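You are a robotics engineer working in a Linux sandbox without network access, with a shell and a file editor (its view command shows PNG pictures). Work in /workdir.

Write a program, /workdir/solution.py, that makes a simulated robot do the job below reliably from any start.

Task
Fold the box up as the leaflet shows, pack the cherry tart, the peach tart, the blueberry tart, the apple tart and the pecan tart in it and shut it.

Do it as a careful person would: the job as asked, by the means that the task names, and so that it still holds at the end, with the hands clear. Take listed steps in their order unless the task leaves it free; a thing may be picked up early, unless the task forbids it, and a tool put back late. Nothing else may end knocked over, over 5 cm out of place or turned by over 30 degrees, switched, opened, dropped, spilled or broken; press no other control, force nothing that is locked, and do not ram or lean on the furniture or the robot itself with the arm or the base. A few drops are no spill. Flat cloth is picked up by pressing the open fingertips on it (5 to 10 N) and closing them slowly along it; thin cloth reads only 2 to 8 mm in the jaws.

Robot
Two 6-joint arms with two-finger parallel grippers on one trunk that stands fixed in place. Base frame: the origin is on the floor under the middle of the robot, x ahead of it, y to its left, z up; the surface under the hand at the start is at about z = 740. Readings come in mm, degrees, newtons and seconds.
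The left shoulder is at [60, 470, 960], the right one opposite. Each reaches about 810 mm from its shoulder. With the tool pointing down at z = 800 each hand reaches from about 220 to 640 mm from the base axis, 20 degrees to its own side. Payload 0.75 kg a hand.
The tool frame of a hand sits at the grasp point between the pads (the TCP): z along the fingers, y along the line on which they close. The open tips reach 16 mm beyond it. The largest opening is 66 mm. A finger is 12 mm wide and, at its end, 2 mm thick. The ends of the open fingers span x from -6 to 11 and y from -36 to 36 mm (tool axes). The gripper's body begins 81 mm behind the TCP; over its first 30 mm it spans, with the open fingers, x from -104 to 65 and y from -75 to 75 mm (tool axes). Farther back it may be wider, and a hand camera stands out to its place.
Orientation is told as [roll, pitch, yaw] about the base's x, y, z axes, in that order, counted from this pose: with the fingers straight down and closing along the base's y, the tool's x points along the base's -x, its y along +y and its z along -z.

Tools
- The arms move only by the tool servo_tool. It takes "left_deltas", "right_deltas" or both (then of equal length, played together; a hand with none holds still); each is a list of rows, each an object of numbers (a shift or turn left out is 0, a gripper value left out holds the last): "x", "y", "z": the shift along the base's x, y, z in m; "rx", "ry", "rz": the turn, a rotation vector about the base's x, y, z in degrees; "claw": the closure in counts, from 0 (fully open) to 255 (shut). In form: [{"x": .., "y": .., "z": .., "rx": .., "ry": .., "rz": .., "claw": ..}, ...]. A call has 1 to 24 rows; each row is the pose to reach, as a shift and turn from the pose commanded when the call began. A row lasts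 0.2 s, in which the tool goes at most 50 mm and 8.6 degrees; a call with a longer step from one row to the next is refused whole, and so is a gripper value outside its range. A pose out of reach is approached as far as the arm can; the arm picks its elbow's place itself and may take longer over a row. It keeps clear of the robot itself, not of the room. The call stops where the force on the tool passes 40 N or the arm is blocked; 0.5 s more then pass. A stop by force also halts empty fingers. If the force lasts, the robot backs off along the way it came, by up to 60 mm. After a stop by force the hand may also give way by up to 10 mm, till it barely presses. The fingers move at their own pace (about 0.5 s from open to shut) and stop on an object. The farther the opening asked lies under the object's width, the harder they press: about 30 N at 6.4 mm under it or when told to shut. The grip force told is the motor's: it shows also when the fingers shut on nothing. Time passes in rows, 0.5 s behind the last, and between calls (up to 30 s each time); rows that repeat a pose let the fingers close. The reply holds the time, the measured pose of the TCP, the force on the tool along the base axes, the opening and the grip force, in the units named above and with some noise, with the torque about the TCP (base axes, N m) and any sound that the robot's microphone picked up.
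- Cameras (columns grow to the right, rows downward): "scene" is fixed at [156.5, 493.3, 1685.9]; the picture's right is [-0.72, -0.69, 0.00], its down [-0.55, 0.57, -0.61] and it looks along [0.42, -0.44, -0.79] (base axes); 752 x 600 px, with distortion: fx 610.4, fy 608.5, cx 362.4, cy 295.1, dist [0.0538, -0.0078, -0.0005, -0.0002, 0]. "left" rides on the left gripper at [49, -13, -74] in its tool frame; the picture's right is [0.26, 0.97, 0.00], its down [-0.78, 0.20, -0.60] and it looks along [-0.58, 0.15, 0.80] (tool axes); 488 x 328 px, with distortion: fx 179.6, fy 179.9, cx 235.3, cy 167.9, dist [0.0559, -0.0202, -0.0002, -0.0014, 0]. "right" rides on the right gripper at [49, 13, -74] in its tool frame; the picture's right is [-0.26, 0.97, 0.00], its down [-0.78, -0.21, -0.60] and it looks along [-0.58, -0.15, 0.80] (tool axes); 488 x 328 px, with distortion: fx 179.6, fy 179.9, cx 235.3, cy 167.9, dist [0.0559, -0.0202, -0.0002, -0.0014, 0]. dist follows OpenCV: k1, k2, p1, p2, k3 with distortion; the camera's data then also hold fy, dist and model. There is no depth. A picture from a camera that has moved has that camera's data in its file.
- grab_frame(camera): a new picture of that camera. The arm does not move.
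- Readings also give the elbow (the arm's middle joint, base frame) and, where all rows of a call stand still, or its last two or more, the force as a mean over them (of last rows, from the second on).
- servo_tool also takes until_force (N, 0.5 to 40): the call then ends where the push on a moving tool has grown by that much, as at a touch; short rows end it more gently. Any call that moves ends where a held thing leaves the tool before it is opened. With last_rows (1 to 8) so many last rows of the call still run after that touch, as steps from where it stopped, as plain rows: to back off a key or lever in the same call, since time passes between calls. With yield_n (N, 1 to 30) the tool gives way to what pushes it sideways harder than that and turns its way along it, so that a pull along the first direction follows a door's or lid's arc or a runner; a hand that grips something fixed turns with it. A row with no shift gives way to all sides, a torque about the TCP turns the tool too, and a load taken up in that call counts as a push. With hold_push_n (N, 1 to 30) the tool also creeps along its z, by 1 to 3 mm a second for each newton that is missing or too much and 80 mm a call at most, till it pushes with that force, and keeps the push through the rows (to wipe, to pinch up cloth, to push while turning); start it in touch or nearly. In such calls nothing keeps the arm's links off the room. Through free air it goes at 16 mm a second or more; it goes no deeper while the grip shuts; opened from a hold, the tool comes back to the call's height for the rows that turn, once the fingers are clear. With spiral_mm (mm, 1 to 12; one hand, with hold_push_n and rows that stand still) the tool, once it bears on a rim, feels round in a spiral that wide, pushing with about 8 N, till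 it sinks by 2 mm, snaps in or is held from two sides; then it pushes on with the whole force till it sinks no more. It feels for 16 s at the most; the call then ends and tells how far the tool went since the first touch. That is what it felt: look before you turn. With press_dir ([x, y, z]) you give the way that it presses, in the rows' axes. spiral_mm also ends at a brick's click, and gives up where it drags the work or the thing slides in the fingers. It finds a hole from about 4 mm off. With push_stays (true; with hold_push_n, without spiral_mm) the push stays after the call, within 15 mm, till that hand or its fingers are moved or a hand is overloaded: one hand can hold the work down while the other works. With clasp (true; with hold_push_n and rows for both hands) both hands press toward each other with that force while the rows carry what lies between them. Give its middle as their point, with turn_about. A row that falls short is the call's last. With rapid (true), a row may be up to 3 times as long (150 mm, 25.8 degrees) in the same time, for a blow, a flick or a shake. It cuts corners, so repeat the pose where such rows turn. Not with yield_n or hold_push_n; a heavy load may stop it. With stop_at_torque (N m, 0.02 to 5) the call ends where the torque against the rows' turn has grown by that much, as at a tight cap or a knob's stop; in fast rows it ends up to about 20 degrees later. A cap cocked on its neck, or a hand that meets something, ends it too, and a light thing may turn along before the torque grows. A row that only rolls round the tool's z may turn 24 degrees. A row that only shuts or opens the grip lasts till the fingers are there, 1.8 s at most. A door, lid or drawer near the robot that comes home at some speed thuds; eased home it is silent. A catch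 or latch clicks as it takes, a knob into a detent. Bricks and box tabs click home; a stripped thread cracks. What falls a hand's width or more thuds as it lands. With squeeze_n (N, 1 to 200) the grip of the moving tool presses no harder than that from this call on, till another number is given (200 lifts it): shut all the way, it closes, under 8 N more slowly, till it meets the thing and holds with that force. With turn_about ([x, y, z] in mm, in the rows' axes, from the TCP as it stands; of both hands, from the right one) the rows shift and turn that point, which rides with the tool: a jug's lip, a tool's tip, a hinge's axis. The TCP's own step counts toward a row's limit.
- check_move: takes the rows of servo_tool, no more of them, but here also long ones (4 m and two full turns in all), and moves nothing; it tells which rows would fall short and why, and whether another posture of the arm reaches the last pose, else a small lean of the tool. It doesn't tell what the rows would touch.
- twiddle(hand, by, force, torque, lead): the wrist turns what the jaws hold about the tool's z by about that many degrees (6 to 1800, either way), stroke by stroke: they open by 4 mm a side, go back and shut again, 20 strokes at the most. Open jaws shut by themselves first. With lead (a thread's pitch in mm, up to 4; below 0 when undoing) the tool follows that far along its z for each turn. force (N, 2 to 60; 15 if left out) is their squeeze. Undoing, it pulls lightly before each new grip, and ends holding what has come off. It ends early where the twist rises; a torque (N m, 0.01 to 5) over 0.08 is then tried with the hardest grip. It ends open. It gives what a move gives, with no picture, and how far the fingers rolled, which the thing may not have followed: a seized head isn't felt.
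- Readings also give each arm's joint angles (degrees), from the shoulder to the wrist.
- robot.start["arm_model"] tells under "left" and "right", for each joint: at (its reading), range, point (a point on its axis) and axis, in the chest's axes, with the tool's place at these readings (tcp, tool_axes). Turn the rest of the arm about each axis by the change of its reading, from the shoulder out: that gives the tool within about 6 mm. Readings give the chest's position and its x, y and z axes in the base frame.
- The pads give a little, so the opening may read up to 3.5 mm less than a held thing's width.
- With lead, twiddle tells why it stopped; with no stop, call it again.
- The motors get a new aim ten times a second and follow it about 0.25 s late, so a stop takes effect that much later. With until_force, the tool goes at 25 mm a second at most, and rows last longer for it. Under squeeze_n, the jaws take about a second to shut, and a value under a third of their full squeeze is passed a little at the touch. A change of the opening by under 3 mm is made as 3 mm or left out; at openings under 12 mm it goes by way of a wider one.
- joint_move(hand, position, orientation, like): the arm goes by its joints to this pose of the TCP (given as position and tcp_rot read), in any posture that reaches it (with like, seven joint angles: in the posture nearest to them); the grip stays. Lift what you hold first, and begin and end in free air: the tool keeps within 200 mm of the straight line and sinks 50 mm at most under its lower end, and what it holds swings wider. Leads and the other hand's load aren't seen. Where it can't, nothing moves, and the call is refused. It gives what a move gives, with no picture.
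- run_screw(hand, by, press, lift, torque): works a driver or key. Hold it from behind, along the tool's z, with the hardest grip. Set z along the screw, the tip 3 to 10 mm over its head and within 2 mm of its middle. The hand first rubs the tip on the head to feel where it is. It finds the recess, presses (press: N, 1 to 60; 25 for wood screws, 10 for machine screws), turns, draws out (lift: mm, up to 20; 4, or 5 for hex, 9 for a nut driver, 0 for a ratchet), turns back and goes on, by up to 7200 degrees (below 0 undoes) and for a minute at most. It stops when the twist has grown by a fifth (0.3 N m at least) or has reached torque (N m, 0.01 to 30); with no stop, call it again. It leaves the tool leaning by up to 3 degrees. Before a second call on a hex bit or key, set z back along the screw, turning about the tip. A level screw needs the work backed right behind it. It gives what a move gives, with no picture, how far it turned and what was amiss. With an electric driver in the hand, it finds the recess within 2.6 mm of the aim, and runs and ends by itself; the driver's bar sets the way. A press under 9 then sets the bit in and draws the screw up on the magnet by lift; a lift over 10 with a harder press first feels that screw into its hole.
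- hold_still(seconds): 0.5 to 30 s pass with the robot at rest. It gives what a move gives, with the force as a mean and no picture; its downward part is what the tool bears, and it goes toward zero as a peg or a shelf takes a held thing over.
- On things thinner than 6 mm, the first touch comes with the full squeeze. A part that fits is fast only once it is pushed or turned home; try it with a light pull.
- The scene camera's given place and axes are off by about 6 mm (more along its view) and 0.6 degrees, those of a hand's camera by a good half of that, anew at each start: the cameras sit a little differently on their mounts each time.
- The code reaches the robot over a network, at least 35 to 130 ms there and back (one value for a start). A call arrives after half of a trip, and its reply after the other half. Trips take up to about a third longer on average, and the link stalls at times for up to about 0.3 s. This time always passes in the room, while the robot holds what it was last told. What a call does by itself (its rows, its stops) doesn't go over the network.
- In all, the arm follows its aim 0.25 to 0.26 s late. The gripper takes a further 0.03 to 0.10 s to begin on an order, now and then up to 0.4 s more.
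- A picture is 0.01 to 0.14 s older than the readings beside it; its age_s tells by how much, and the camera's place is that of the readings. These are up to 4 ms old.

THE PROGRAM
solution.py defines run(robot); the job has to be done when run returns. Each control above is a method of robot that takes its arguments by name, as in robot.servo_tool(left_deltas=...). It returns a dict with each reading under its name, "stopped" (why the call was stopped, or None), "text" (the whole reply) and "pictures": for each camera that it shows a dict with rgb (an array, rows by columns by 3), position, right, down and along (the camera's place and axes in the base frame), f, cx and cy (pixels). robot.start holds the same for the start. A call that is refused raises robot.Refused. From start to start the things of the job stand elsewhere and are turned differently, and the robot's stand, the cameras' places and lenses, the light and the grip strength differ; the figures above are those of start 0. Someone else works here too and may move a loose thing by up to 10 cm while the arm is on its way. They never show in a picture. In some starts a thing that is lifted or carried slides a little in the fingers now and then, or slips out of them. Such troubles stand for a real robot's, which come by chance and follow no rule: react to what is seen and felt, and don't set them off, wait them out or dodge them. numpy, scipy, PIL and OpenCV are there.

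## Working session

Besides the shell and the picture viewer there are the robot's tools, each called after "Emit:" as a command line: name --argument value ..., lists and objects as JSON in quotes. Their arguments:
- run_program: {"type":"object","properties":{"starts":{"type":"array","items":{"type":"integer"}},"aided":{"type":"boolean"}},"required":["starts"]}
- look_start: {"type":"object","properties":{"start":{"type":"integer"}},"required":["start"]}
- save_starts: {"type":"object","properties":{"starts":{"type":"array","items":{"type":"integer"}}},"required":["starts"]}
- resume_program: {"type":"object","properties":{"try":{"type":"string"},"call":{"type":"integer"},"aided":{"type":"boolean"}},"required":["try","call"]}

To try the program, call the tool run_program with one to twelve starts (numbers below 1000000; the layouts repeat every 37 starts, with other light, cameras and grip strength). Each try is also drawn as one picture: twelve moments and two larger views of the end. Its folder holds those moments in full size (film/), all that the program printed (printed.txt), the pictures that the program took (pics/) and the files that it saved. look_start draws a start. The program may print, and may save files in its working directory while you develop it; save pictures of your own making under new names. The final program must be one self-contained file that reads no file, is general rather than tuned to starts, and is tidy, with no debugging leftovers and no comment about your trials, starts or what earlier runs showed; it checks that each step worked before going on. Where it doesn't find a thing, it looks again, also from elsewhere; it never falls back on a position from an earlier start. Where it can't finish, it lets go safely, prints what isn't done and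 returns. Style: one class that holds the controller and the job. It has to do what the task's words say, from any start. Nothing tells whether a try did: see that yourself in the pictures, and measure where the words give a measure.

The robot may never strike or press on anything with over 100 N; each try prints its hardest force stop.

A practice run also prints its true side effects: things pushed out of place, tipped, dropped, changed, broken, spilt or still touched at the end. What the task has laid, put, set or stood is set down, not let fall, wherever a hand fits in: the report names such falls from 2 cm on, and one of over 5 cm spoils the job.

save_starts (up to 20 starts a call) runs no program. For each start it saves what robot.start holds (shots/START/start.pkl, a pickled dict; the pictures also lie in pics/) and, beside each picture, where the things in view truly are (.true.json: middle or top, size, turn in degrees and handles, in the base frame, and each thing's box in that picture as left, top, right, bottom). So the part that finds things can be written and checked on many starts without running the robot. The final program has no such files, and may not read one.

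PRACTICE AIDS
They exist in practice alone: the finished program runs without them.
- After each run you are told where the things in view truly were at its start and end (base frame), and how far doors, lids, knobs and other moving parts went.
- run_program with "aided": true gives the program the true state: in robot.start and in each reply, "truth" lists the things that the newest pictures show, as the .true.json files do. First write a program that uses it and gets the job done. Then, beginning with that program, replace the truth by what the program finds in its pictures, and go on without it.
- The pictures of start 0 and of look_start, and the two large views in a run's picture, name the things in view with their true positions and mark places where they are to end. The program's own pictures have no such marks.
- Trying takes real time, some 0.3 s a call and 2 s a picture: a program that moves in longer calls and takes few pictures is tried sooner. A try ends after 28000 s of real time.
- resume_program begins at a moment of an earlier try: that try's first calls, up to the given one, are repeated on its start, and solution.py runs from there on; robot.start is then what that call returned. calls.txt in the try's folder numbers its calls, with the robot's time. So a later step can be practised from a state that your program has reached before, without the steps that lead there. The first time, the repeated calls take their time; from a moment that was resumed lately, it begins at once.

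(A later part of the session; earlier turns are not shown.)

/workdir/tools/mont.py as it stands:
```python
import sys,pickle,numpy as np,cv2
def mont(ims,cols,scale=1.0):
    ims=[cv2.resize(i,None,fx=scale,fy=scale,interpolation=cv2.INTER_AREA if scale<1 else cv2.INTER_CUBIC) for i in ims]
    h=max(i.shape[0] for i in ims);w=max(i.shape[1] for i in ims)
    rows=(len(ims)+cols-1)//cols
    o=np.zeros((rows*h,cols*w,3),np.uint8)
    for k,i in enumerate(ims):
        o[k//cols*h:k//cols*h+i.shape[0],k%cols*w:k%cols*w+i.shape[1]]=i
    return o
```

View /workdir/v/a.png

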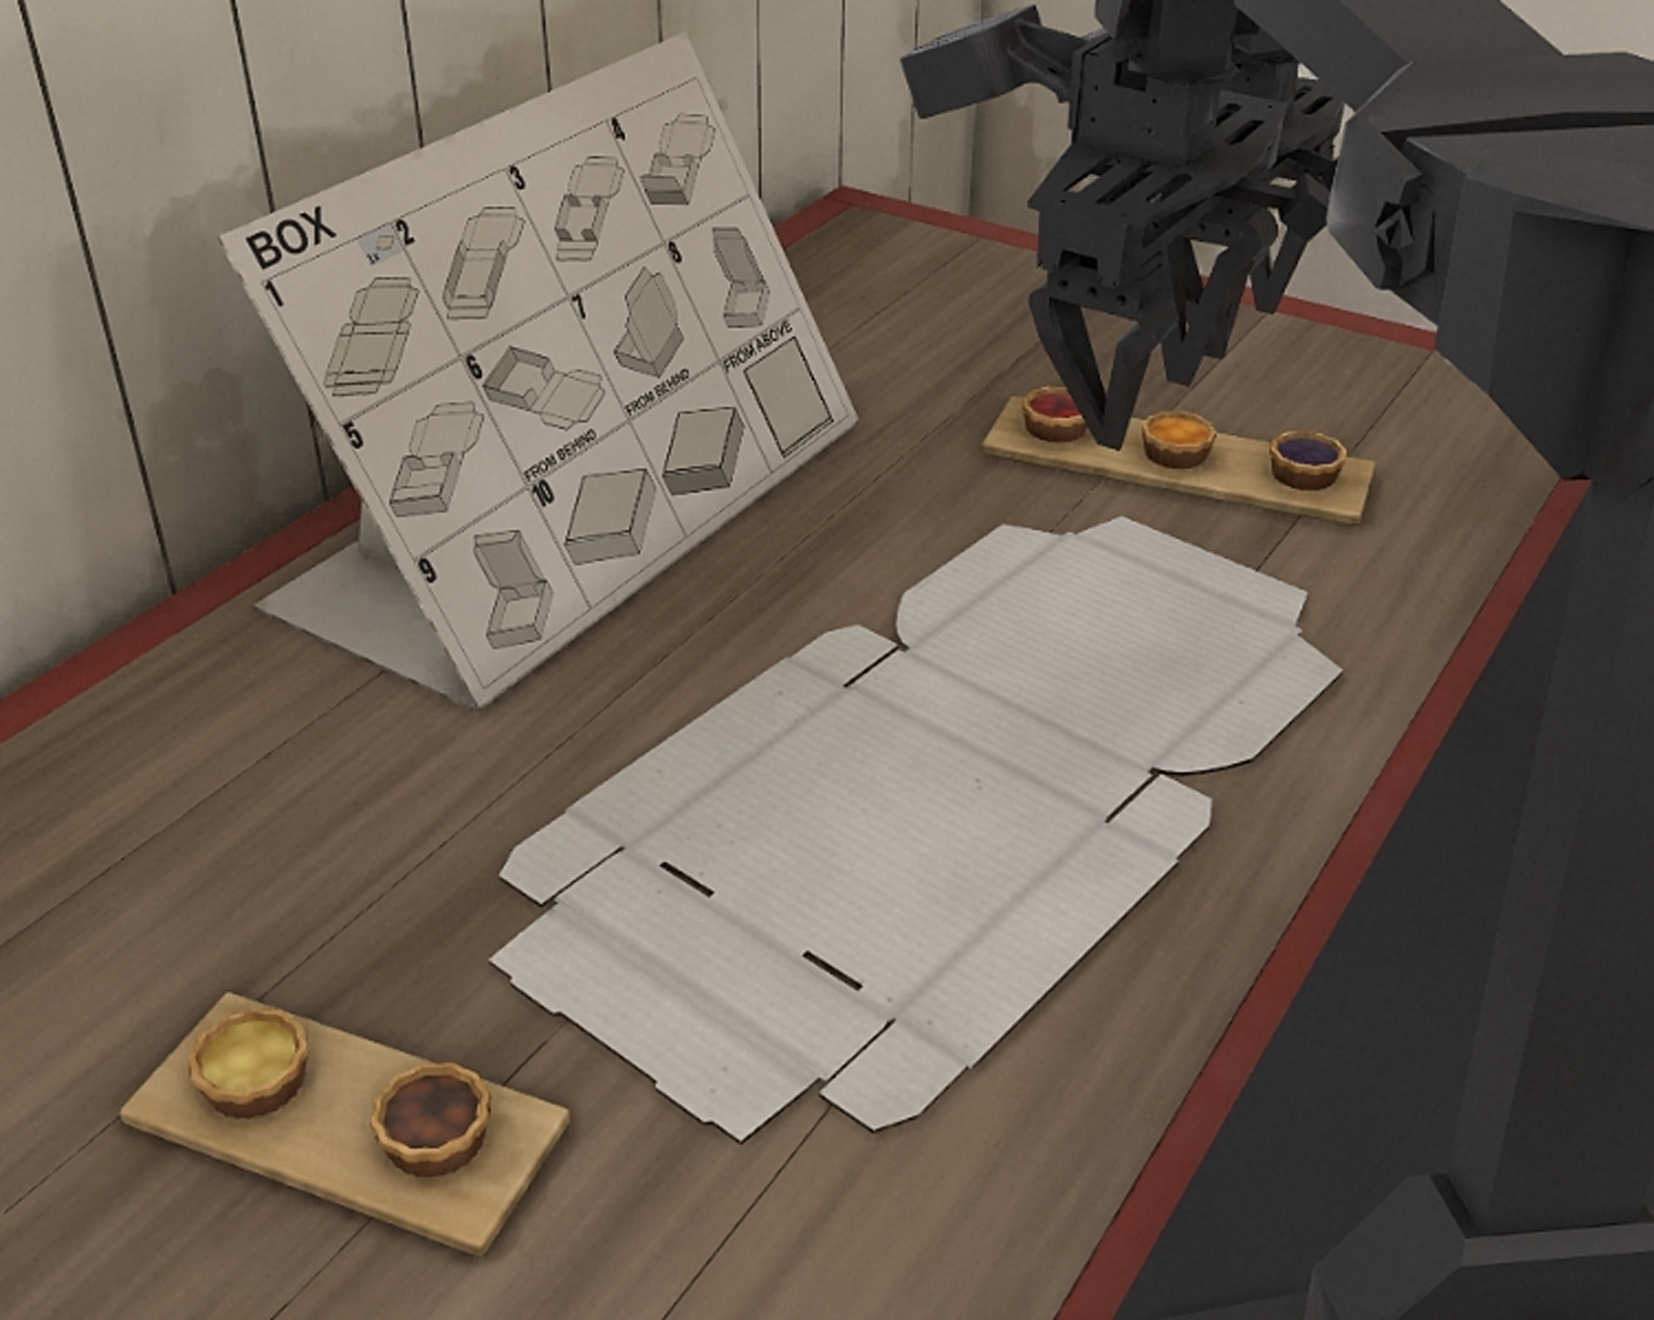

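View /workdir/v/m1.png

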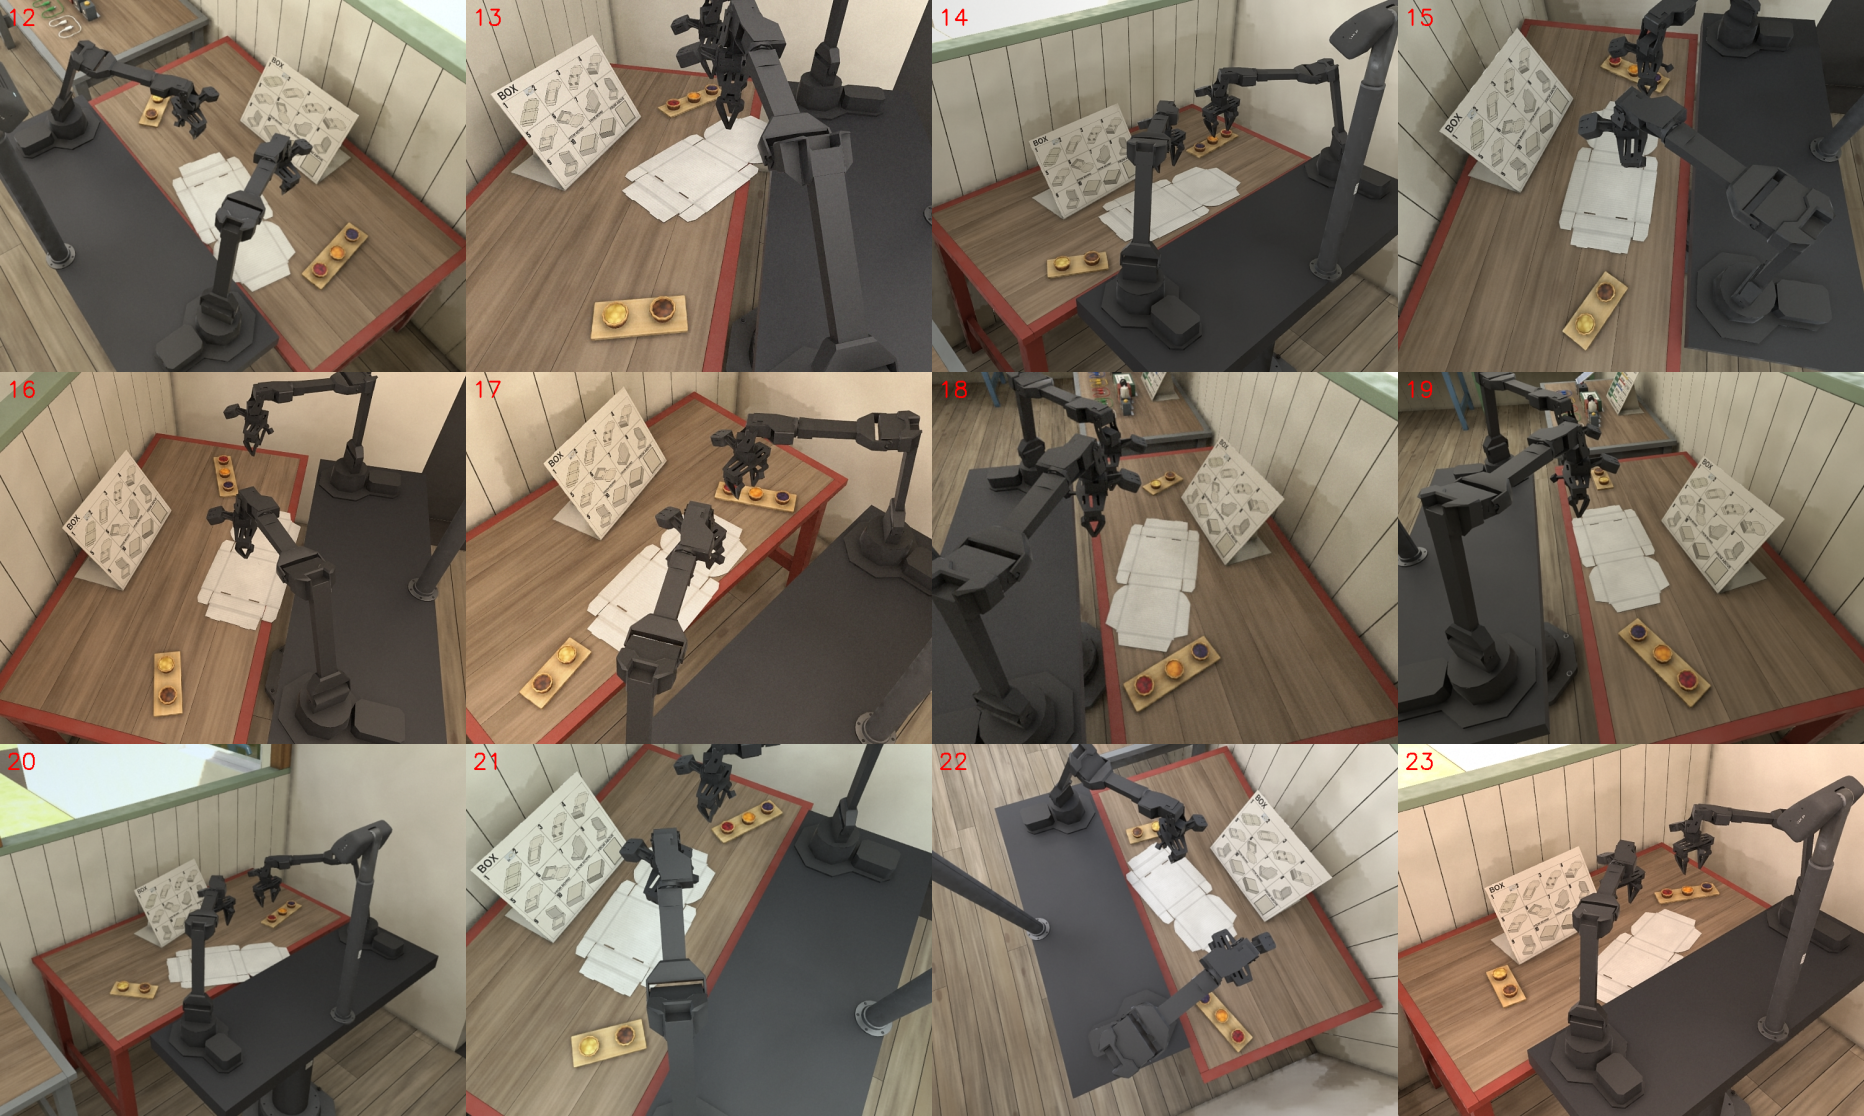

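```bash
cd /workdir; python3 -c "
import importlib
for m in ['numpy','scipy','cv2','PIL','matplotlib','skimage','numba','torch']:
    try: print(m, importlib.import_module(m).__version__)
    except Exception as e: print(m,'no')
"; which gcc g++
mkdir -p dev; cat > dev/lib0.py <<'E'
import numpy as np, cv2, pickle, time
from scipy.spatial.transform import Rotation as Rot
np.set_printoptions(precision=1,suppress=True,linewidth=200)
R0=np.diag([-1.,1,-1])
def rpy(r,p,y): return Rot.from_euler('xyz',[r,p,y],degrees=True).as_matrix()@R0
def torpy(R): return Rot.from_matrix(R@R0).as_euler('xyz',degrees=True)
class B:
    def __init__(s,robot):
        s.r=robot; s.last=robot.start; s.log=[]
        s.cmd={h:s.pose(h) for h in ('left','right')}
    def pose(s,h): return np.array(s.last[h+'_position'],float), rpy(*s.last[h+'_tcp_rot'])
    def rows(s,h,p,R,n,claw=None):
        p0,Rc=s.cmd[h]; rv=Rot.from_matrix(R@Rc.T).as_rotvec(degrees=True)
        out=[]
        for i in range(1,n+1):
            d=(p-p0)*i/n/1000; r=rv*i/n
            row=dict(x=d[0],y=d[1],z=d[2],rx=r[0],ry=r[1],rz=r[2])
            if claw is not None: row['claw']=claw
            out.append({k:float(v) for k,v in row.items()})
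        return out
    def go(s,h,p,R=None,step=40,claw=None,quiet=False,**kw):
        p=np.array(p,float); R=s.cmd[h][1] if R is None else R
        ang=np.linalg.norm(Rot.from_matrix(R@s.cmd[h][1].T).as_rotvec(degrees=True))
        n=int(max(1,np.ceil(np.linalg.norm(p-s.cmd[h][0])/step),np.ceil(ang/8)))
        if n>24:
            rv=Rot.from_matrix(R@s.cmd[h][1].T).as_rotvec()
            s.go(h,(p+s.cmd[h][0])/2,Rot.from_rotvec(rv/2).as_matrix()@s.cmd[h][1],step,claw,True,**kw)
            if s.last['stopped']: return s.last
            return s.go(h,p,R,step,claw,quiet,**kw)
        s.last=s.r.servo_tool(**{h+'_deltas':s.rows(h,p,R,n,claw)},**kw)
        s.cmd[h]=(p,R)
        if s.last['stopped']: s.cmd[h]=s.pose(h)
        if not quiet: s.show(h,p,R)
        return s.last
    def show(s,h,p=None,R=None):
        L=s.last
        print(f"t={L['time_s']} {h} cmd",p,None if R is None else torpy(R),'pos',L[h+'_position'],L[h+'_tcp_rot'],'F',L[h+'_force'],'op',L[h+'_opening'],L['stopped'])
E
cat dev/lib0.py > solution.py; cat >> solution.py <<'E'
def run(robot):
    b=B(robot)
    print(robot.start.keys())
    b.go('right',[330,-330,1050],rpy(0,0,0))
    print(b.last['text']); print(b.last.keys()); print(b.last['pictures'].keys())
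    b.go('left',[330,380,1050],rpy(0,0,0))
    r=robot.grab_frame(camera='scene'); print(r.keys()); print(r['text']); print(r.get('truth'))
    for p in ([450,100,960],[500,130,950],[500,0,950],[520,60,1000]):
        b.go('left',p,rpy(0,-15,0))
        robot.grab_frame(camera='left')
    for p in ([450,120,880],[450,-50,880],[450,-180,880]):
        b.go('left',p,rpy(0,30,-20))
        r=robot.grab_frame(camera='left')
    print(r['truth'])
    print(robot.check_move(left_deltas=[dict(x=0.3),dict(x=0.3,y=-0.3)]))
    print(robot.hold_still(seconds=0.5)['text'])
E
```

```text
numpy 2.3.5
scipy 1.16.1
cv2 4.12.0
PIL 12.3.0
matplotlib no
skimage no
numba no
torch nowhich: no gcc in (/usr/local/sbin:/usr/local/bin:/usr/sbin:/usr/bin:/sbin:/bin)
which: no g++ in (/usr/local/sbin:/usr/local/bin:/usr/sbin:/usr/bin:/sbin:/bin)
```

Emit:
run_program --starts '[0]' --aided true

```text
start 0: the program ran to its end; ended at 14 s after 19 calls; force stops 0; side effects: none; picture: runs/003_start0/film.png
truly, at the start (base frame, mm): box middle [431.0, 75.0, 741.0], turned -180.0 degrees; cherry tart middle [523.0, -367.0, 760.0], turned -103.0 degrees; box inside top [431.0, 74.0, 743.0], turned -180.0 degrees; peach tart middle [610.0, -392.0, 760.0], turned -63.0 degrees; blueberry tart middle [698.0, -408.0, 760.0], turned -23.0 degrees; apple tart middle [523.0, 419.0, 760.0], turned 25.0 degrees; pecan tart middle [617.0, 415.0, 760.0], turned 65.0 degrees; box right side middle [316.0, 75.0, 741.0], turned to 0.0 degrees (shut 90.0, open 0.0); box right front ear middle [316.0, 198.0, 741.0], turned to -0.0 degrees (shut 90.0, open 0.0); box front wall middle [431.0, 196.0, 741.0], turned to -0.0 degrees (shut 90.0, open 0.0); box wall top middle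 [431.0, 224.0, 741.0], turned to -0.0 degrees (shut 90.0, open 0.0); box right back ear middle [316.0, -45.0, 741.0], turned to 0.0 degrees (shut 90.0, open 0.0); box inner wall middle [431.0, 251.0, 741.0], turned to 0.0 degrees (shut 90.0, open 0.0); box back wall middle [432.0, -45.0, 741.0], turned to -0.0 degrees (shut 90.0, open 0.0); box right lid wing middle [326.0, -164.0, 741.0], turned to 0.0 degrees (shut 90.0, open 0.0); box left side middle [547.0, 76.0, 741.0], turned to 0.0 degrees (shut 90.0, open 0.0)
truly, at the end (base frame, mm): box middle [431.0, 75.0, 741.0], turned -180.0 degrees; cherry tart middle [523.0, -367.0, 760.0], turned -103.0 degrees; box inside top [431.0, 74.0, 743.0], turned -180.0 degrees; peach tart middle [610.0, -392.0, 760.0], turned -63.0 degrees; blueberry tart middle [698.0, -408.0, 760.0], turned -23.0 degrees; apple tart middle [523.0, 419.0, 760.0], turned 25.0 degrees; pecan tart middle [617.0, 415.0, 760.0], turned 65.0 degrees; box front wall middle [431.0, 196.0, 741.0], turned to -0.0 degrees (shut 90.0, open 0.0); box wall top middle [431.0, 224.0, 741.0], turned to -0.0 degrees (shut 90.0, open 0.0); box left front ear middle [547.0, 198.0, 741.0], turned to -0.0 degrees (shut 90.0, open 0.0); box inner wall middle [431.0, 251.0, 741.0], turned to 0.0 degrees (shut 90.0, open 0.0); box left side middle [547.0, 76.0, 741.0], turned to 0.0 degrees (shut 90.0, open 0.0); box right front ear middle [316.0, 198.0, 741.0], turned to -0.0 degrees (shut 90.0, open 0.0); box right side middle [316.0, 75.0, 741.0], turned to 0.0 degrees (shut 90.0, open 0.0); box back wall middle [432.0, -45.0, 741.0], turned to -0.0 degrees (shut 90.0, open 0.0); box left back ear middle [547.0, -45.0, 741.0], turned to 0.0 degrees (shut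 90.0, open 0.0)
truly, parts that move: box right side turns from 90 (shut) to 0 (open) degrees: 0 at the start, 0 to 0 on the way, 0 at the end; box right front ear turns from 90 (shut) to 0 (open) degrees: -0 at the start, -0 to -0 on the way, -0 at the end; box front wall turns from 90 (shut) to 0 (open) degrees: -0 at the start, -0 to -0 on the way, -0 at the end; box wall top turns from 90 (shut) to 0 (open) degrees: -0 at the start, -0 to -0 on the way, -0 at the end; box right back ear turns from 90 (shut) to 0 (open) degrees: 0 at the start, 0 to 0 on the way, 0 at the end; box inner wall turns from 90 (shut) to 0 (open) degrees: 0 at the start, 0 to 0 on the way, 0 at the end; box back wall turns from 90 (shut) to 0 (open) degrees: -0 at the start, -0 to -0 on the way, -0 at the end; box right lid wing turns from 90 (shut) to 0 (open) degrees: 0 at the start, 0 to 0 on the way, 0 at the end
 [750.0, 770.0]}, {'name': 'box front wall', 'centre': [431.0, 196.0, 741.0], 'moves': 'turns', 'axis': [1.0, 0.0, 0.0], 'pivot': [431.0, 172.0, 741.0], 'now': -0.0, 'shut_open': [90.0, 0.0]}, {'name': 'box wall top', 'centre': [431.0, 224.0, 741.0], 'moves': 'turns', 'axis': [1.0, 0.0, 0.0], 'pivot': [431.0, 220.0, 741.0], 'now': -0.0, 'shut_open': [90.0, 0.0]}, {'name': 'box left front ear', 'centre': [547.0, 198.0, 741.0], 'handles': [[537.0, 221.0, 741.0]], 'moves': 'turns', 'axis': [1.0, 0.0, 0.0], 'pivot': [547.0, 169.0, 741.0], 'now': -0.0, 'shut_open': [90.0, 0.0]}, {'name': 'box inner wall', 'centre': [431.0, 251.0, 741.0], 'handles': [[431.0, 266.0, 741.0]], 'moves': 'turns', 'axis': [1.0, 0.0, 0.0], 'pivot': [431.0, 227.0, 741.0], 'now': 0.0, 'shut_open': [90.0, 0.0]}, {'name': 'box left side', 'centre': [547.0, 76.0, 741.0], 'moves': 'turns', 'axis': [0.0, -1.0,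 0.0], 'pivot': [523.0, 76.0, 741.0], 'now': 0.0, 'shut_open': [90.0, 0.0]}, {'name': 'box right front ear', 'centre': [316.0, 198.0, 741.0], 'handles': [[320.0, 220.0, 741.0]], 'moves': 'turns', 'axis': [1.0, 0.0, 0.0], 'pivot': [315.0, 168.0, 741.0], 'now': -0.0, 'shut_open': [90.0, 0.0]}, {'name': 'box right side', 'centre': [316.0, 75.0, 741.0], 'moves': 'turns', 'axis': [0.0, 1.0, 0.0], 'pivot': [340.0, 75.0, 741.0], 'now': 0.0, 'shut_open': [90.0, 0.0]}, {'name': 'box back wall', 'centre': [432.0, -45.0, 741.0], 'moves': 'turns', 'axis': [-1.0, 0.0, 0.0], 'pivot': [431.0, -21.0, 741.0], 'now': -0.0, 'shut_open': [90.0, 0.0]}, {'name': 'box left back ear', 'centre': [547.0, -45.0, 741.0], 'handles': [[537.0, -65.0, 741.0]], 'moves': 'turns', 'axis': [-1.0, 0.0, 0.0], 'pivot': [548.0, -18.0, 741.0], 'now': 0.0, 'shut_open': [90.0, 0.0]}], 'pictures': {}}
time_s: 14.3
left_position: [457.0, 139.9, 878.5]
left_tcp_rot: [-2.0, 26.2, -19.6]
left_force: [-0.2, 0.0, -2.2]
left_mean force: [-0.65, -0.08, -2.56]
left_ft_torque: [-1.46, -1.91, 0.47]
left_opening: 65.9
left_grasp_force: 0.1
left_joint angles: [36.2, 68.8, 0.0, 12.6, 10.9, 122.9, 21.0]
left_elbow: [302.8, 292.0, 1013.1]
right_position: [332.3, -331.6, 1048.2]
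right_tcp_rot: [0.0, 0.8, -0.2]
right_force: [3.5, 2.6, 0.4]
right_mean force: [3.15, 2.02, 0.47]
right_ft_torque: [-0.07, 0.03, -0.03]
right_opening: 65.9
right_grasp_force: 0.1
right_joint angles: [26.7, -9.6, 0.0, 103.0, 0.4, 87.4, 26.9]
right_elbow: [67.9, -466.0, 1266.0]
chest position: [0.1, 0.1, 959.9]
chest axes: [[1.0, 0.0, 0.0], [0.0, 1.0, 0.0], [0.0, 0.0, 1.0]]
```

```bash
cd /workdir; ls runs/003_start0 runs/003_start0/*/; cut -c1-300 runs/003_start0/printed.txt | head -70; cat runs/003_start0/calls.txt | cut -c1-200 | head -30
```

```text
runs/003_start0:
calls.txt
film
film.png
pics
printed.txt
solution.py

runs/003_start0/film/:
00_0s.png
01_0s.png
02_4s.png
03_4s.png
04_4s.png
05_4s.png
06_9s.png
07_9s.png
08_9s.png
09_9s.png
10_14s.png
11_14s.png

runs/003_start0/pics/:
000_left.json
000_left.png
000_right.json
000_right.png
000_scene.json
000_scene.png
003_scene.json
003_scene.png
005_left.json
005_left.png
007_left.json
007_left.png
009_left.json
009_left.png
012_left.json
012_left.png
014_left.json
014_left.png
016_left.json
016_left.png
018_left.json
018_left.png
dict_keys(['stopped', 'text', 'time_s', 'left_position', 'left_tcp_rot', 'left_force', 'left_ft_torque', 'left_opening', 'left_grasp_force', 'left_joint angles', 'left_elbow', 'right_position', 'right_tcp_rot', 'right_force', 'right_ft_torque', 'right_opening', 'right_grasp_force', 'right_joint angl
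t=1.6 right cmd [ 330. -330. 1050.] [0. 0. 0.] pos [333.3, -329.6, 1048.3] [-0.1, 0.8, -0.1] F [5.7, 2.7, 2.6] op 65.9 None
time_s: 1.6
left_position: [338.0, 105.1, 975.9]
left_tcp_rot: [0.6, 0.4, -0.1]
left_force: [1.5, -1.4, 1.2]
left_ft_torque: [0.05, 0.09, 0.03]
left_opening: 65.9
left_grasp_force: 0.1
left_joint angles: [52.7, 21.3, 0.0, 76.8, 0.0, 82.7, 52.5]
left_elbow: [160.1, 339.0, 1218.0]
right_position: [333.3, -329.6, 1048.3]
right_tcp_rot: [-0.1, 0.8, -0.1]
right_force: [5.7, 2.7, 2.6]
right_ft_torque: [-0.1, 0.08, -0.04]
right_opening: 65.9
right_grasp_force: 0.1
right_joint angles: [27.0, -9.3, 0.0, 102.6, 0.3, 87.5, 27.0]
right_elbow: [69.0, -464.9, 1266.0]
right joints allow a turn about the tool's z of: [140.0, -200.0]
chest position: [0.1, 0.1, 959.9]
chest axes: [[1.0, 0.0, 0.0], [0.0, 1.0, 0.0], [0.0, 0.0, 1.0]]
dict_keys(['stopped', 'text', 'time_s', 'left_position', 'left_tcp_rot', 'left_force', 'left_ft_torque', 'left_opening', 'left_grasp_force', 'left_joint angles', 'left_elbow', 'right_position', 'right_tcp_rot', 'right_force', 'right_ft_torque', 'right_opening', 'right_grasp_force', 'right_joint angl
dict_keys([])
t=3.7 left cmd [ 330.  380. 1050.] [0. 0. 0.] pos [335.3, 375.7, 1051.4] [-0.3, 0.5, -0.1] F [5.7, -3.2, 1.9] op 65.9 None
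dict_keys(['stopped', 'text', 'taken', 'truth', 'pictures'])
taken
[{'name': 'box', 'centre': [431.0, 75.0, 741.0], 'size': [183.0, 193.0, 3.0], 'yaw': -180.0, 'tilt': 0, 'foot_top_z': [740.0, 743.0]}, {'name': 'cherry tart', 'centre': [523.0, -367.0, 760.0], 'size': [52.0, 52.0, 20.0], 'yaw': -103.0, 'tilt': 0, 'foot_top_z': [750.0, 770.0]}, {'name': 'box inside',
t=6.0 left cmd [450. 100. 960.] [  0. -15.   0.] pos [448.2, 103.9, 963.3] [-0.4, -14.9, -0.2] F [-5.7, 5.5, -1.9] op 65.9 None
t=7.0 left cmd [500. 130. 950.] [  0. -15.   0.] pos [497.7, 130.0, 952.0] [-0.2, -15.0, -0.1] F [-6.8, 6.3, -2.0] op 65.9 None
t=8.2 left cmd [500.   0. 950.] [  0. -15.   0.] pos [499.7, 41.0, 951.5] [-0.7, -15.2, 0.1] F [-4.9, 5.3, -1.2] op 65.9 None
t=9.5 left cmd [ 520.   60. 1000.] [  0. -15.   0.] pos [520.2, 98.1, 978.5] [1.0, -13.7, -0.2] F [11.4, -10.5, 3.4] op 65.9 None
t=11.5 left cmd [450. 120. 880.] [  0.  30. -20.] pos [448.7, 160.0, 882.6] [-0.5, 29.7, -19.6] F [-11.1, 6.7, -1.4] op 65.9 None
t=12.4 left cmd [450. -50. 880.] [  0.  30. -20.] pos [459.4, 140.4, 881.6] [-2.2, 25.4, -19.6] F [-10.3, 6.7, -3.7] op 65.9 None
t=13.2 left cmd [ 450. -180.  880.] [  0.  30. -20.] pos [457.5, 139.8, 879.7] [-2.0, 26.0, -19.6] F [-0.8, 0.4, -2.7] op 65.9 None
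[{'name': 'box', 'centre': [431.0, 75.0, 741.0], 'size': [183.0, 193.0, 3.0], 'yaw': -180.0, 'tilt': 0, 'foot_top_z': [740.0, 743.0]}, {'name': 'cherry tart', 'centre': [523.0, -367.0, 760.0], 'size': [52.0, 52.0, 20.0], 'yaw': -103.0, 'tilt': 0, 'foot_top_z': [750.0, 770.0]}, {'name': 'box inside',
{'stopped': None, 'text': 'left hand would fall short: row 1, 2 (row 1: joint 2, 5 at its end (1 is at the shoulder); short by 299.0 mm and 0.0 degrees; no clear posture reaches the last pose from here)', 'left hand would fall short': 'row 1, 2 (row 1: joint 2, 5 at its end (1 is at the shoulder); s
time_s: 14.3
left_position: [457.0, 139.9, 878.5]
left_tcp_rot: [-2.0, 26.2, -19.6]
left_force: [-0.2, 0.0, -2.2]
left_mean force: [-0.65, -0.08, -2.56]
left_ft_torque: [-1.46, -1.91, 0.47]
left_opening: 65.9
left_grasp_force: 0.1
left_joint angles: [36.2, 68.8, 0.0, 12.6, 10.9, 122.9, 21.0]
left_elbow: [302.8, 292.0, 1013.1]
right_position: [332.3, -331.6, 1048.2]
right_tcp_rot: [0.0, 0.8, -0.2]
right_force: [3.5, 2.6, 0.4]
right_mean force: [3.15, 2.02, 0.47]
right_ft_torque: [-0.07, 0.03, -0.03]
right_opening: 65.9
right_grasp_force: 0.1
right_joint angles: [26.7, -9.6, 0.0, 103.0, 0.4, 87.4, 26.9]
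right_elbow: [67.9, -466.0, 1266.0]
chest position: [0.1, 0.1, 959.9]
chest axes: [[1.0, 0.0, 0.0], [0.0, 1.0, 0.0], [0.0, 0.0, 1.0]]
1 1.6 s servo_tool
2 3.7 s servo_tool
3 3.8 s grab_frame
4 6.0 s servo_tool
5 6.0 s grab_frame
6 7.0 s servo_tool
7 7.0 s grab_frame
8 8.2 s servo_tool
9 8.3 s grab_frame
10 9.5 s servo_tool
11 9.5 s grab_frame
12 11.5 s servo_tool
13 11.5 s grab_frame
14 12.4 s servo_tool
15 12.4 s grab_frame
16 13.2 s servo_tool
17 13.2 s grab_frame
18 13.3 s check_move
19 14.3 s hold_still
```

```bash
cd /workdir; python3 - <<'E'
import sys;sys.path.insert(0,'tools')
from mont import *
ims=[cv2.imread(f'runs/003_start0/pics/{n:03d}_left.png') for n in (5,7,9,12)]
cv2.imwrite('v/a.png',mont([cv2.rotate(i,cv2.ROTATE_180) for i in ims],2,1.9))
E
```

```text
(no output)
```

View /workdir/v/a.png

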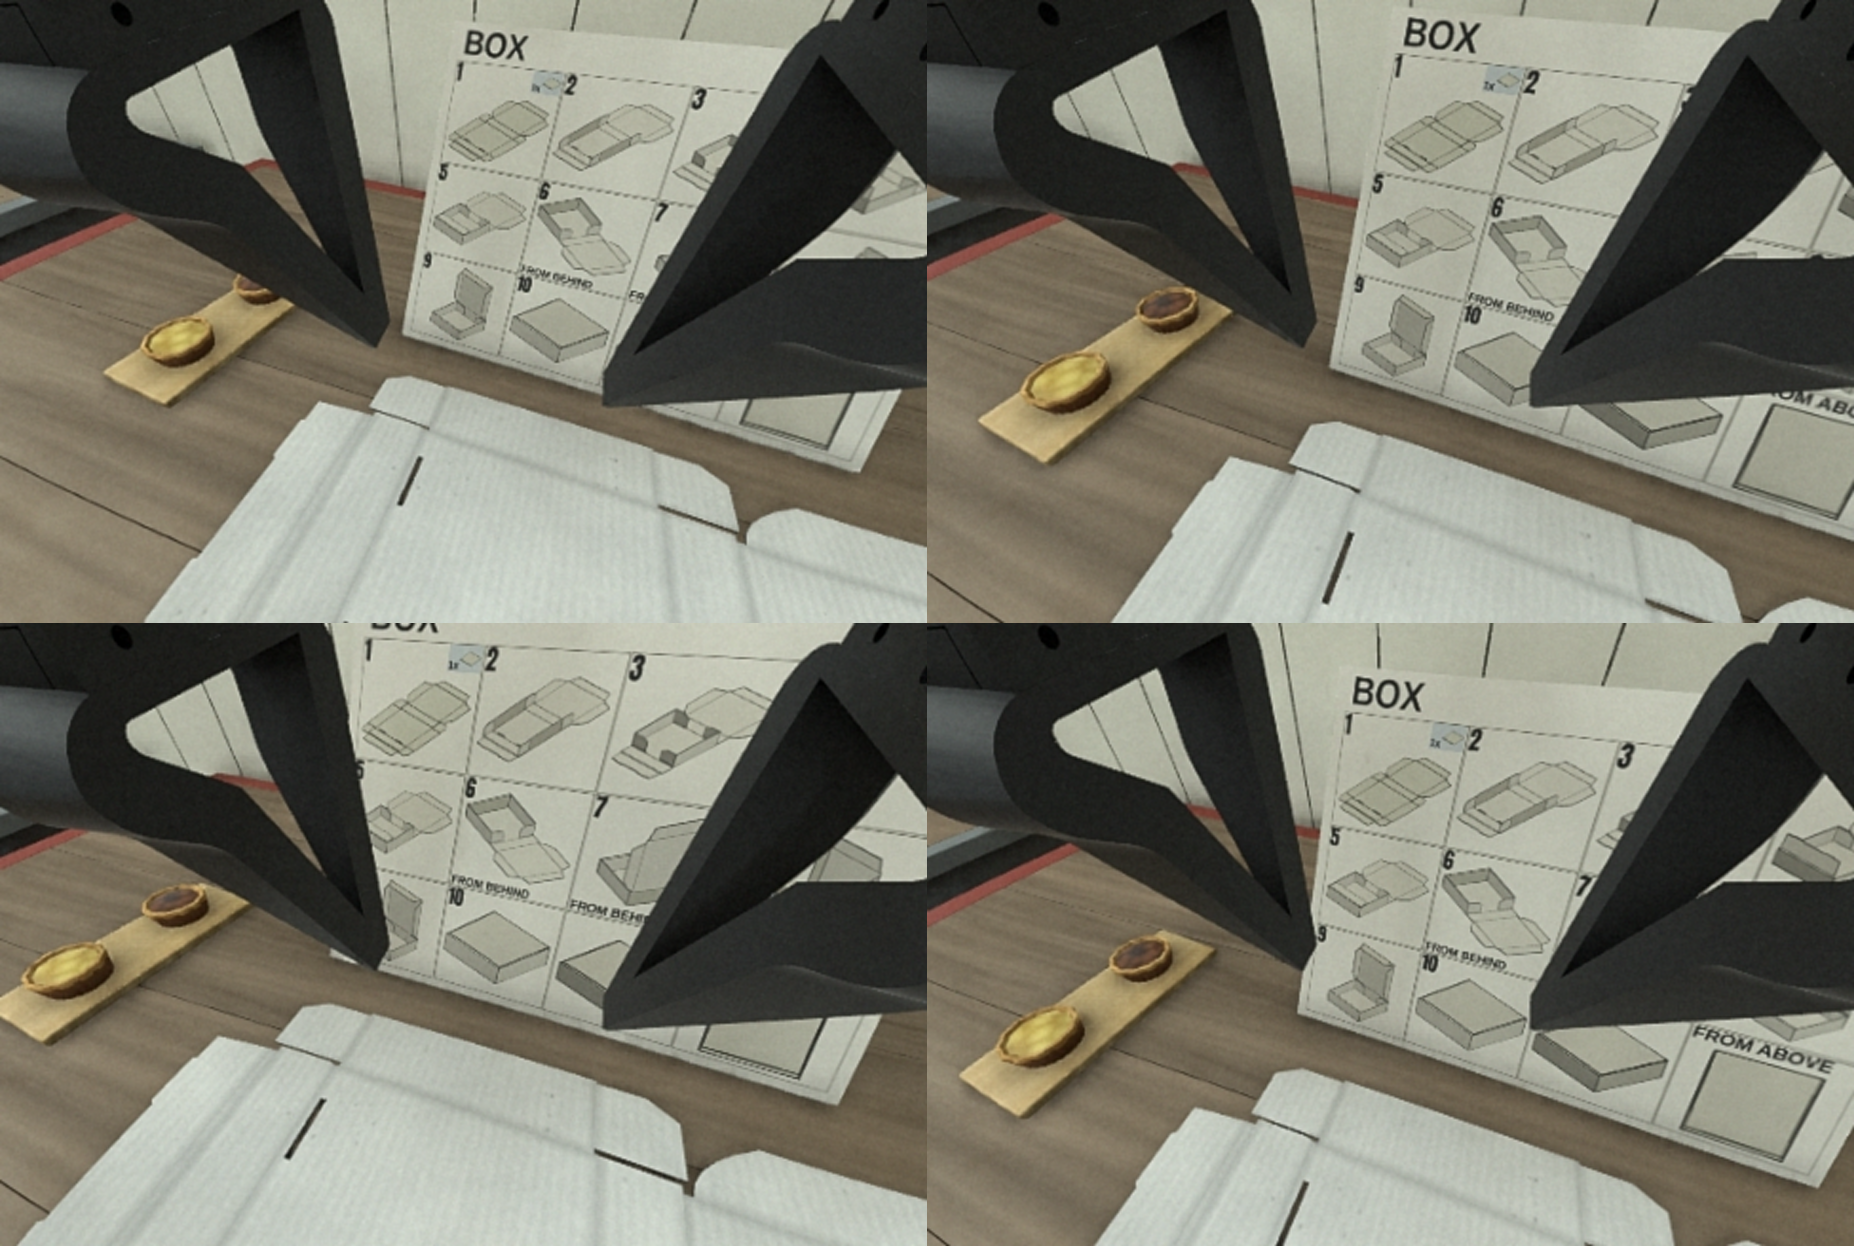

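```bash
cd /workdir; cat > tools/cam.py <<'E'
import numpy as np,cv2,json,pickle
def proj(c,P):
    P=np.asarray(P,float); d=P-np.array(c['position'])
    z=d@np.array(c['along']); x=d@np.array(c['right'])/z; y=d@np.array(c['down'])/z
    k1,k2,p1,p2,k3=c['dist']; r2=x*x+y*y; g=1+k1*r2+k2*r2*r2+k3*r2**3
    xd=x*g+2*p1*x*y+p2*(r2+2*x*x); yd=y*g+p1*(r2+2*y*y)+2*p2*x*y
    return np.stack([c['f']*xd+c['cx'],c['fy']*yd+c['cy']],-1)
def truth(s):
    th={}
    for c in ['scene','left','right']:
        for t in json.load(open(f'shots/{s}/pics/000_{c}.true.json'))['things']: th[t['name']]=t
    return th
def start(s): return pickle.load(open(f'shots/{s}/start.pkl','rb'))
def rect(c,cen,yaw,xr,yr,res,z=743,img=None):
    a=np.radians(yaw); xs=np.arange(xr[0],xr[1],res); ys=np.arange(yr[0],yr[1],res)
    X,Y=np.meshgrid(xs,ys,indexing='ij')
    P=np.stack([cen[0]+X*np.cos(a)-Y*np.sin(a),cen[1]+X*np.sin(a)+Y*np.cos(a),np.full_like(X,z)],-1)
    uv=proj(c,P).astype(np.float32)
    return cv2.remap(c['rgb'] if img is None else img,uv[...,0],uv[...,1],cv2.INTER_CUBIC)
E
python3 - <<'E'
import sys;sys.path.insert(0,'tools')
from cam import *
ref=None;acc=[]
for s in [8,4,5,15,18,19,2,6,13,3,28,33]:
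    c=start(s)['pictures']['scene'];b=truth(s)['box']
    im=rect(c,b['centre'],b['yaw'],(-165,165),(-225,395),1/3.)
    g=cv2.cvtColor(im,cv2.COLOR_RGB2GRAY).astype(np.float32)
    if s==8: cv2.imwrite('v/a.png',im[:,:,::-1]); ref=im
im=cv2.imread('v/a.png')
for y in range(-200,400,50):
    u=(y+225)*3; cv2.line(im,(u,0),(u,12),(0,255,0)); cv2.putText(im,str(y),(u+2,24),0,.5,(0,255,0))
for x in range(-150,160,50):
    v=(x+165)*3; cv2.line(im,(0,v),(12,v),(0,255,0)); cv2.putText(im,str(x),(14,v+4),0,.5,(0,255,0))
cv2.imwrite('v/a.png',im)
E
```

```text
(no output)
```

View /workdir/v/a.png

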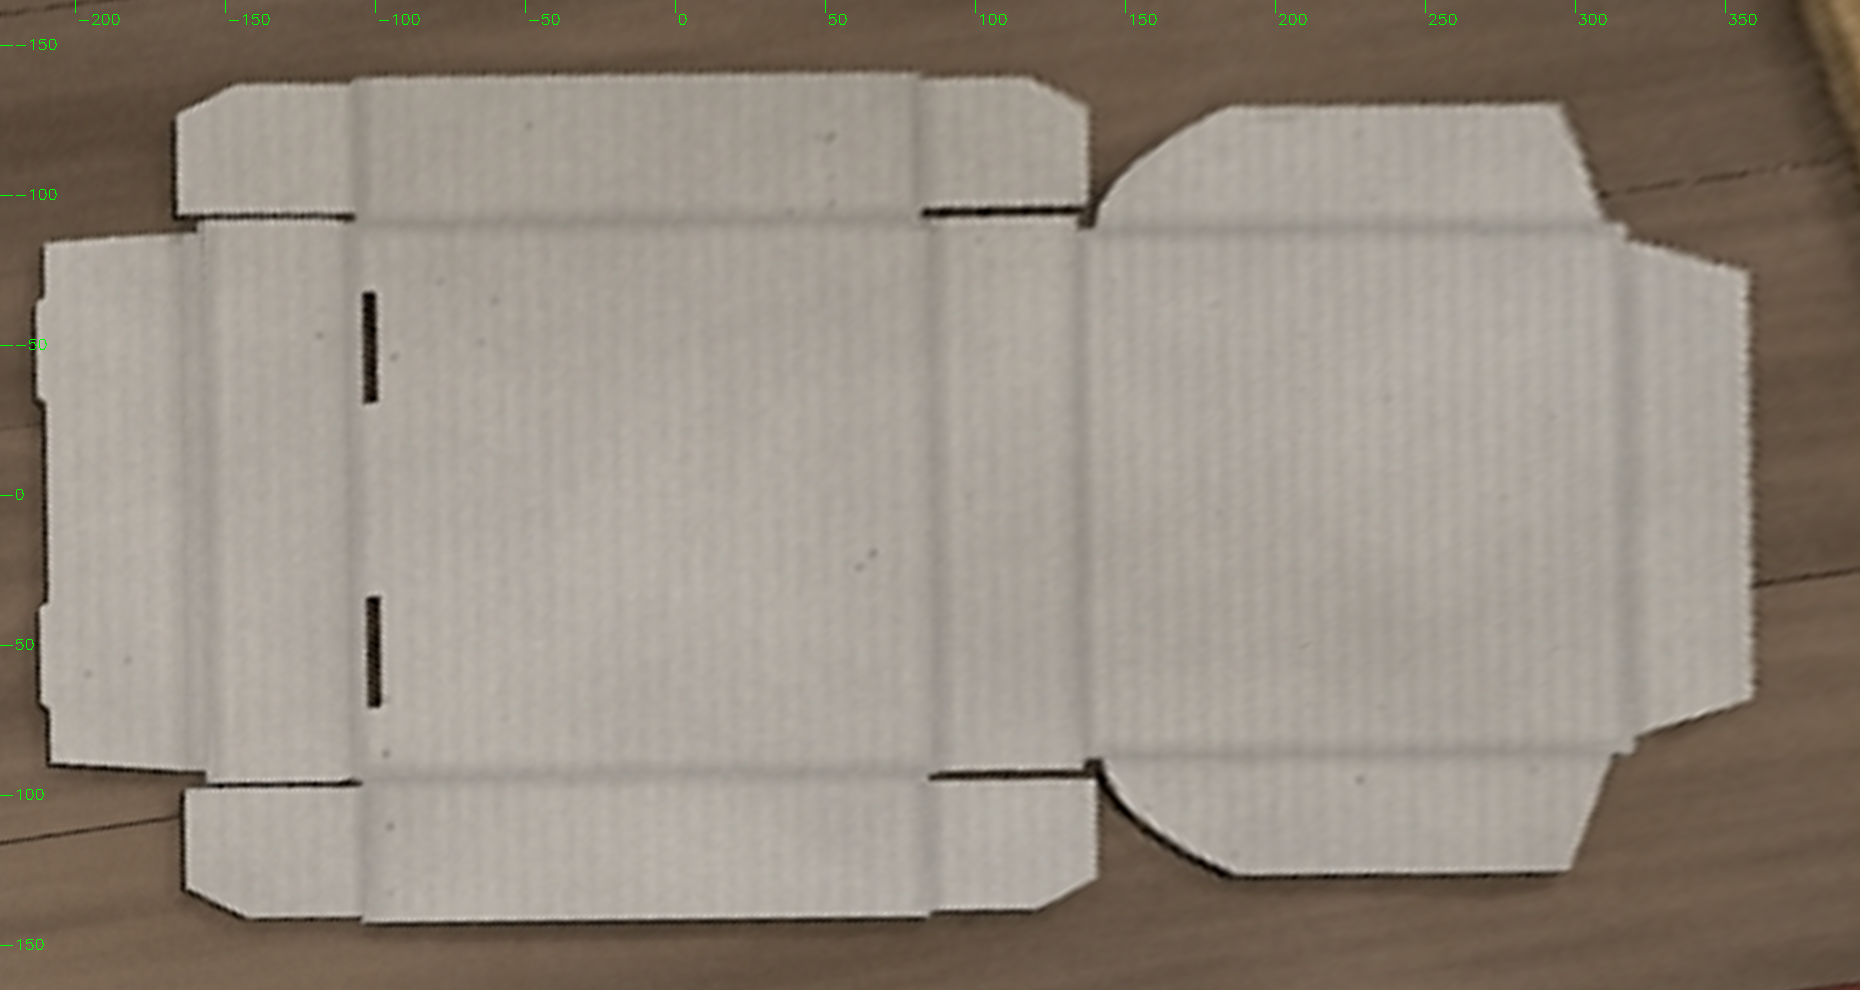

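```bash
cd /workdir
python3 - <<'E'
import sys;sys.path.insert(0,'tools')
from cam import *
from scipy.spatial.transform import Rotation as Rot
np.set_printoptions(precision=2,suppress=True,linewidth=200)
def zero(m):
    P=[np.array(p,float) for p in m['point']];A=[np.array(a,float) for a in m['axis']];tcp=np.array(m['tcp']);T=np.array(m['tool_axes'])
    for j in range(7):
        if not A[j].any(): continue
        R=Rot.from_rotvec(-A[j]/np.linalg.norm(A[j])*np.radians(m['at'][j])).as_matrix()
        for k in range(j+1,7): P[k]=P[j]+R@(P[k]-P[j]);A[k]=R@A[k]
        tcp=P[j]+R@(tcp-P[j]);T=T@R.T
    return P,A,tcp,T
for s in (0,5,20):
    d=start(s)
    for h in ('left','right'):
        P,A,tcp,T=zero(d['arm_model'][h])
        if s==0 or h=='left': print(s,h,np.array(P).tolist() if 0 else np.array(P).ravel(),'\n  ',np.array(A).ravel(),tcp,T.ravel())
for s in range(37):
    d=start(s);print(s,d['chest position'],d['left_position'],d['right_position'],d['left_tcp_rot'],round(d['pictures']['left']['f']),round(d['pictures']['scene']['f']),d['pictures']['left']['rgb'].shape,d['pictures']['scene']['rgb'].shape) if s%3==0 else 0
E
```

```text
0 left [ 60.   470.   -48.    60.   470.     0.    60.   470.     0.   119.56 470.04 300.01 119.55 470.03 500.   119.59 469.99 600.05 119.56 470.02 704.75] 
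   [ 0.  0. -1.  0.  1.  0.  0.  0.  0.  0.  1. -0.  0. -0. -1.  0.  1. -0.  0. -0. -1.] [119.52 470.03 799.76] [ 1. -0.  0.  0.  1. -0. -0.  0.  1.]
0 right [  60.   -470.    -48.1    60.   -470.      0.     60.   -470.      0.    119.49 -469.98  299.97  119.47 -470.    499.99  119.51 -470.04  600.03  119.48 -470.03  704.74] 
   [ 0.  0.  1. -0.  1.  0.  0.  0.  0. -0.  1.  0. -0. -0.  1. -0.  1.  0.  0. -0.  1.] [ 119.46 -470.07  799.75] [ 1.  0.  0. -0.  1.  0. -0. -0.  1.]
5 left [ 60.   470.   -48.    60.   470.     0.    60.   470.     0.   119.58 469.98 299.98 119.56 470.04 499.92 119.59 470.   599.97 119.61 470.01 704.68] 
   [ 0.  0. -1. -0.  1.  0.  0.  0.  0. -0.  1. -0.  0. -0. -1. -0.  1. -0. -0. -0. -1.] [119.52 470.01 799.68] [ 1. -0.  0.  0.  1.  0. -0.  0.  1.]
20 left [ 60.   470.   -48.    60.   470.    -0.    60.   470.    -0.   119.54 470.03 299.99 119.58 470.02 500.05 119.55 470.   600.01 119.55 470.   704.72] 
   [ 0.  0. -1.  0.  1.  0.  0.  0.  0.  0.  1. -0. -0. -0. -1.  0.  1.  0. -0. -0. -1.] [119.45 470.01 799.73] [ 1. -0.  0.  0.  1. -0. -0.  0.  1.]
0 [0.1, 0.1, 959.9] [337.9, 104.9, 976.0] [317.1, -157.0, 1052.4] [0.6, 0.5, -0.1] 180 610 (328, 488, 3) (600, 752, 3)
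3 [0.1, -0.0, 960.1] [329.2, 131.1, 1030.1] [316.0, -159.7, 1057.9] [0.6, 0.4, -0.1] 180 580 (328, 488, 3) (600, 752, 3)
6 [0.1, -0.1, 960.0] [361.2, 211.8, 1024.6] [281.0, -71.1, 1042.6] [0.5, 0.4, -0.1] 180 816 (328, 488, 3) (600, 752, 3)
9 [0.2, -0.2, 960.2] [278.3, 81.8, 1052.8] [382.6, -283.4, 1005.2] [0.5, 0.3, -0.2] 180 632 (328, 488, 3) (600, 752, 3)
12 [0.0, -0.0, 960.2] [343.4, 85.6, 984.0] [439.9, -262.2, 980.5] [0.6, 0.4, -0.1] 180 816 (328, 488, 3) (600, 752, 3)
15 [0.1, -0.2, 960.1] [356.9, 217.6, 1036.5] [347.2, -68.5, 976.7] [0.4, 0.5, -0.1] 180 544 (328, 488, 3) (600, 752, 3)
18 [0.0, -0.0, 960.0] [331.1, 126.0, 1025.6] [266.6, -113.3, 1074.4] [0.6, 0.4, 0.0] 180 485 (328, 488, 3) (600, 752, 3)
21 [0.0, 0.0, 959.8] [353.8, 22.6, 1016.4] [399.3, -302.4, 989.7] [0.8, 0.4, -0.1] 180 589 (328, 488, 3) (600, 752, 3)
24 [0.0, 0.0, 959.9] [276.7, 86.9, 1059.9] [362.6, -207.3, 991.9] [0.6, 0.3, -0.1] 180 651 (328, 488, 3) (600, 752, 3)
27 [0.1, -0.0, 960.0] [372.7, 190.4, 978.7] [387.0, -158.4, 984.1] [0.5, 0.5, -0.1] 180 816 (328, 488, 3) (600, 752, 3)
30 [0.1, 0.1, 960.2] [350.6, 52.3, 1034.4] [426.9, -403.8, 991.6] [0.7, 0.4, -0.1] 180 663 (328, 488, 3) (600, 752, 3)
33 [0.1, -0.1, 960.1] [322.4, 147.0, 1039.3] [331.3, -124.7, 1006.9] [0.5, 0.3, -0.1] 180 518 (328, 488, 3) (600, 752, 3)
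36 [0.1, 0.0, 960.1] [334.9, 116.4, 985.2] [328.4, -133.1, 1025.5] [0.6, 0.4, -0.1] 180 665 (328, 488, 3) (600, 752, 3)
```

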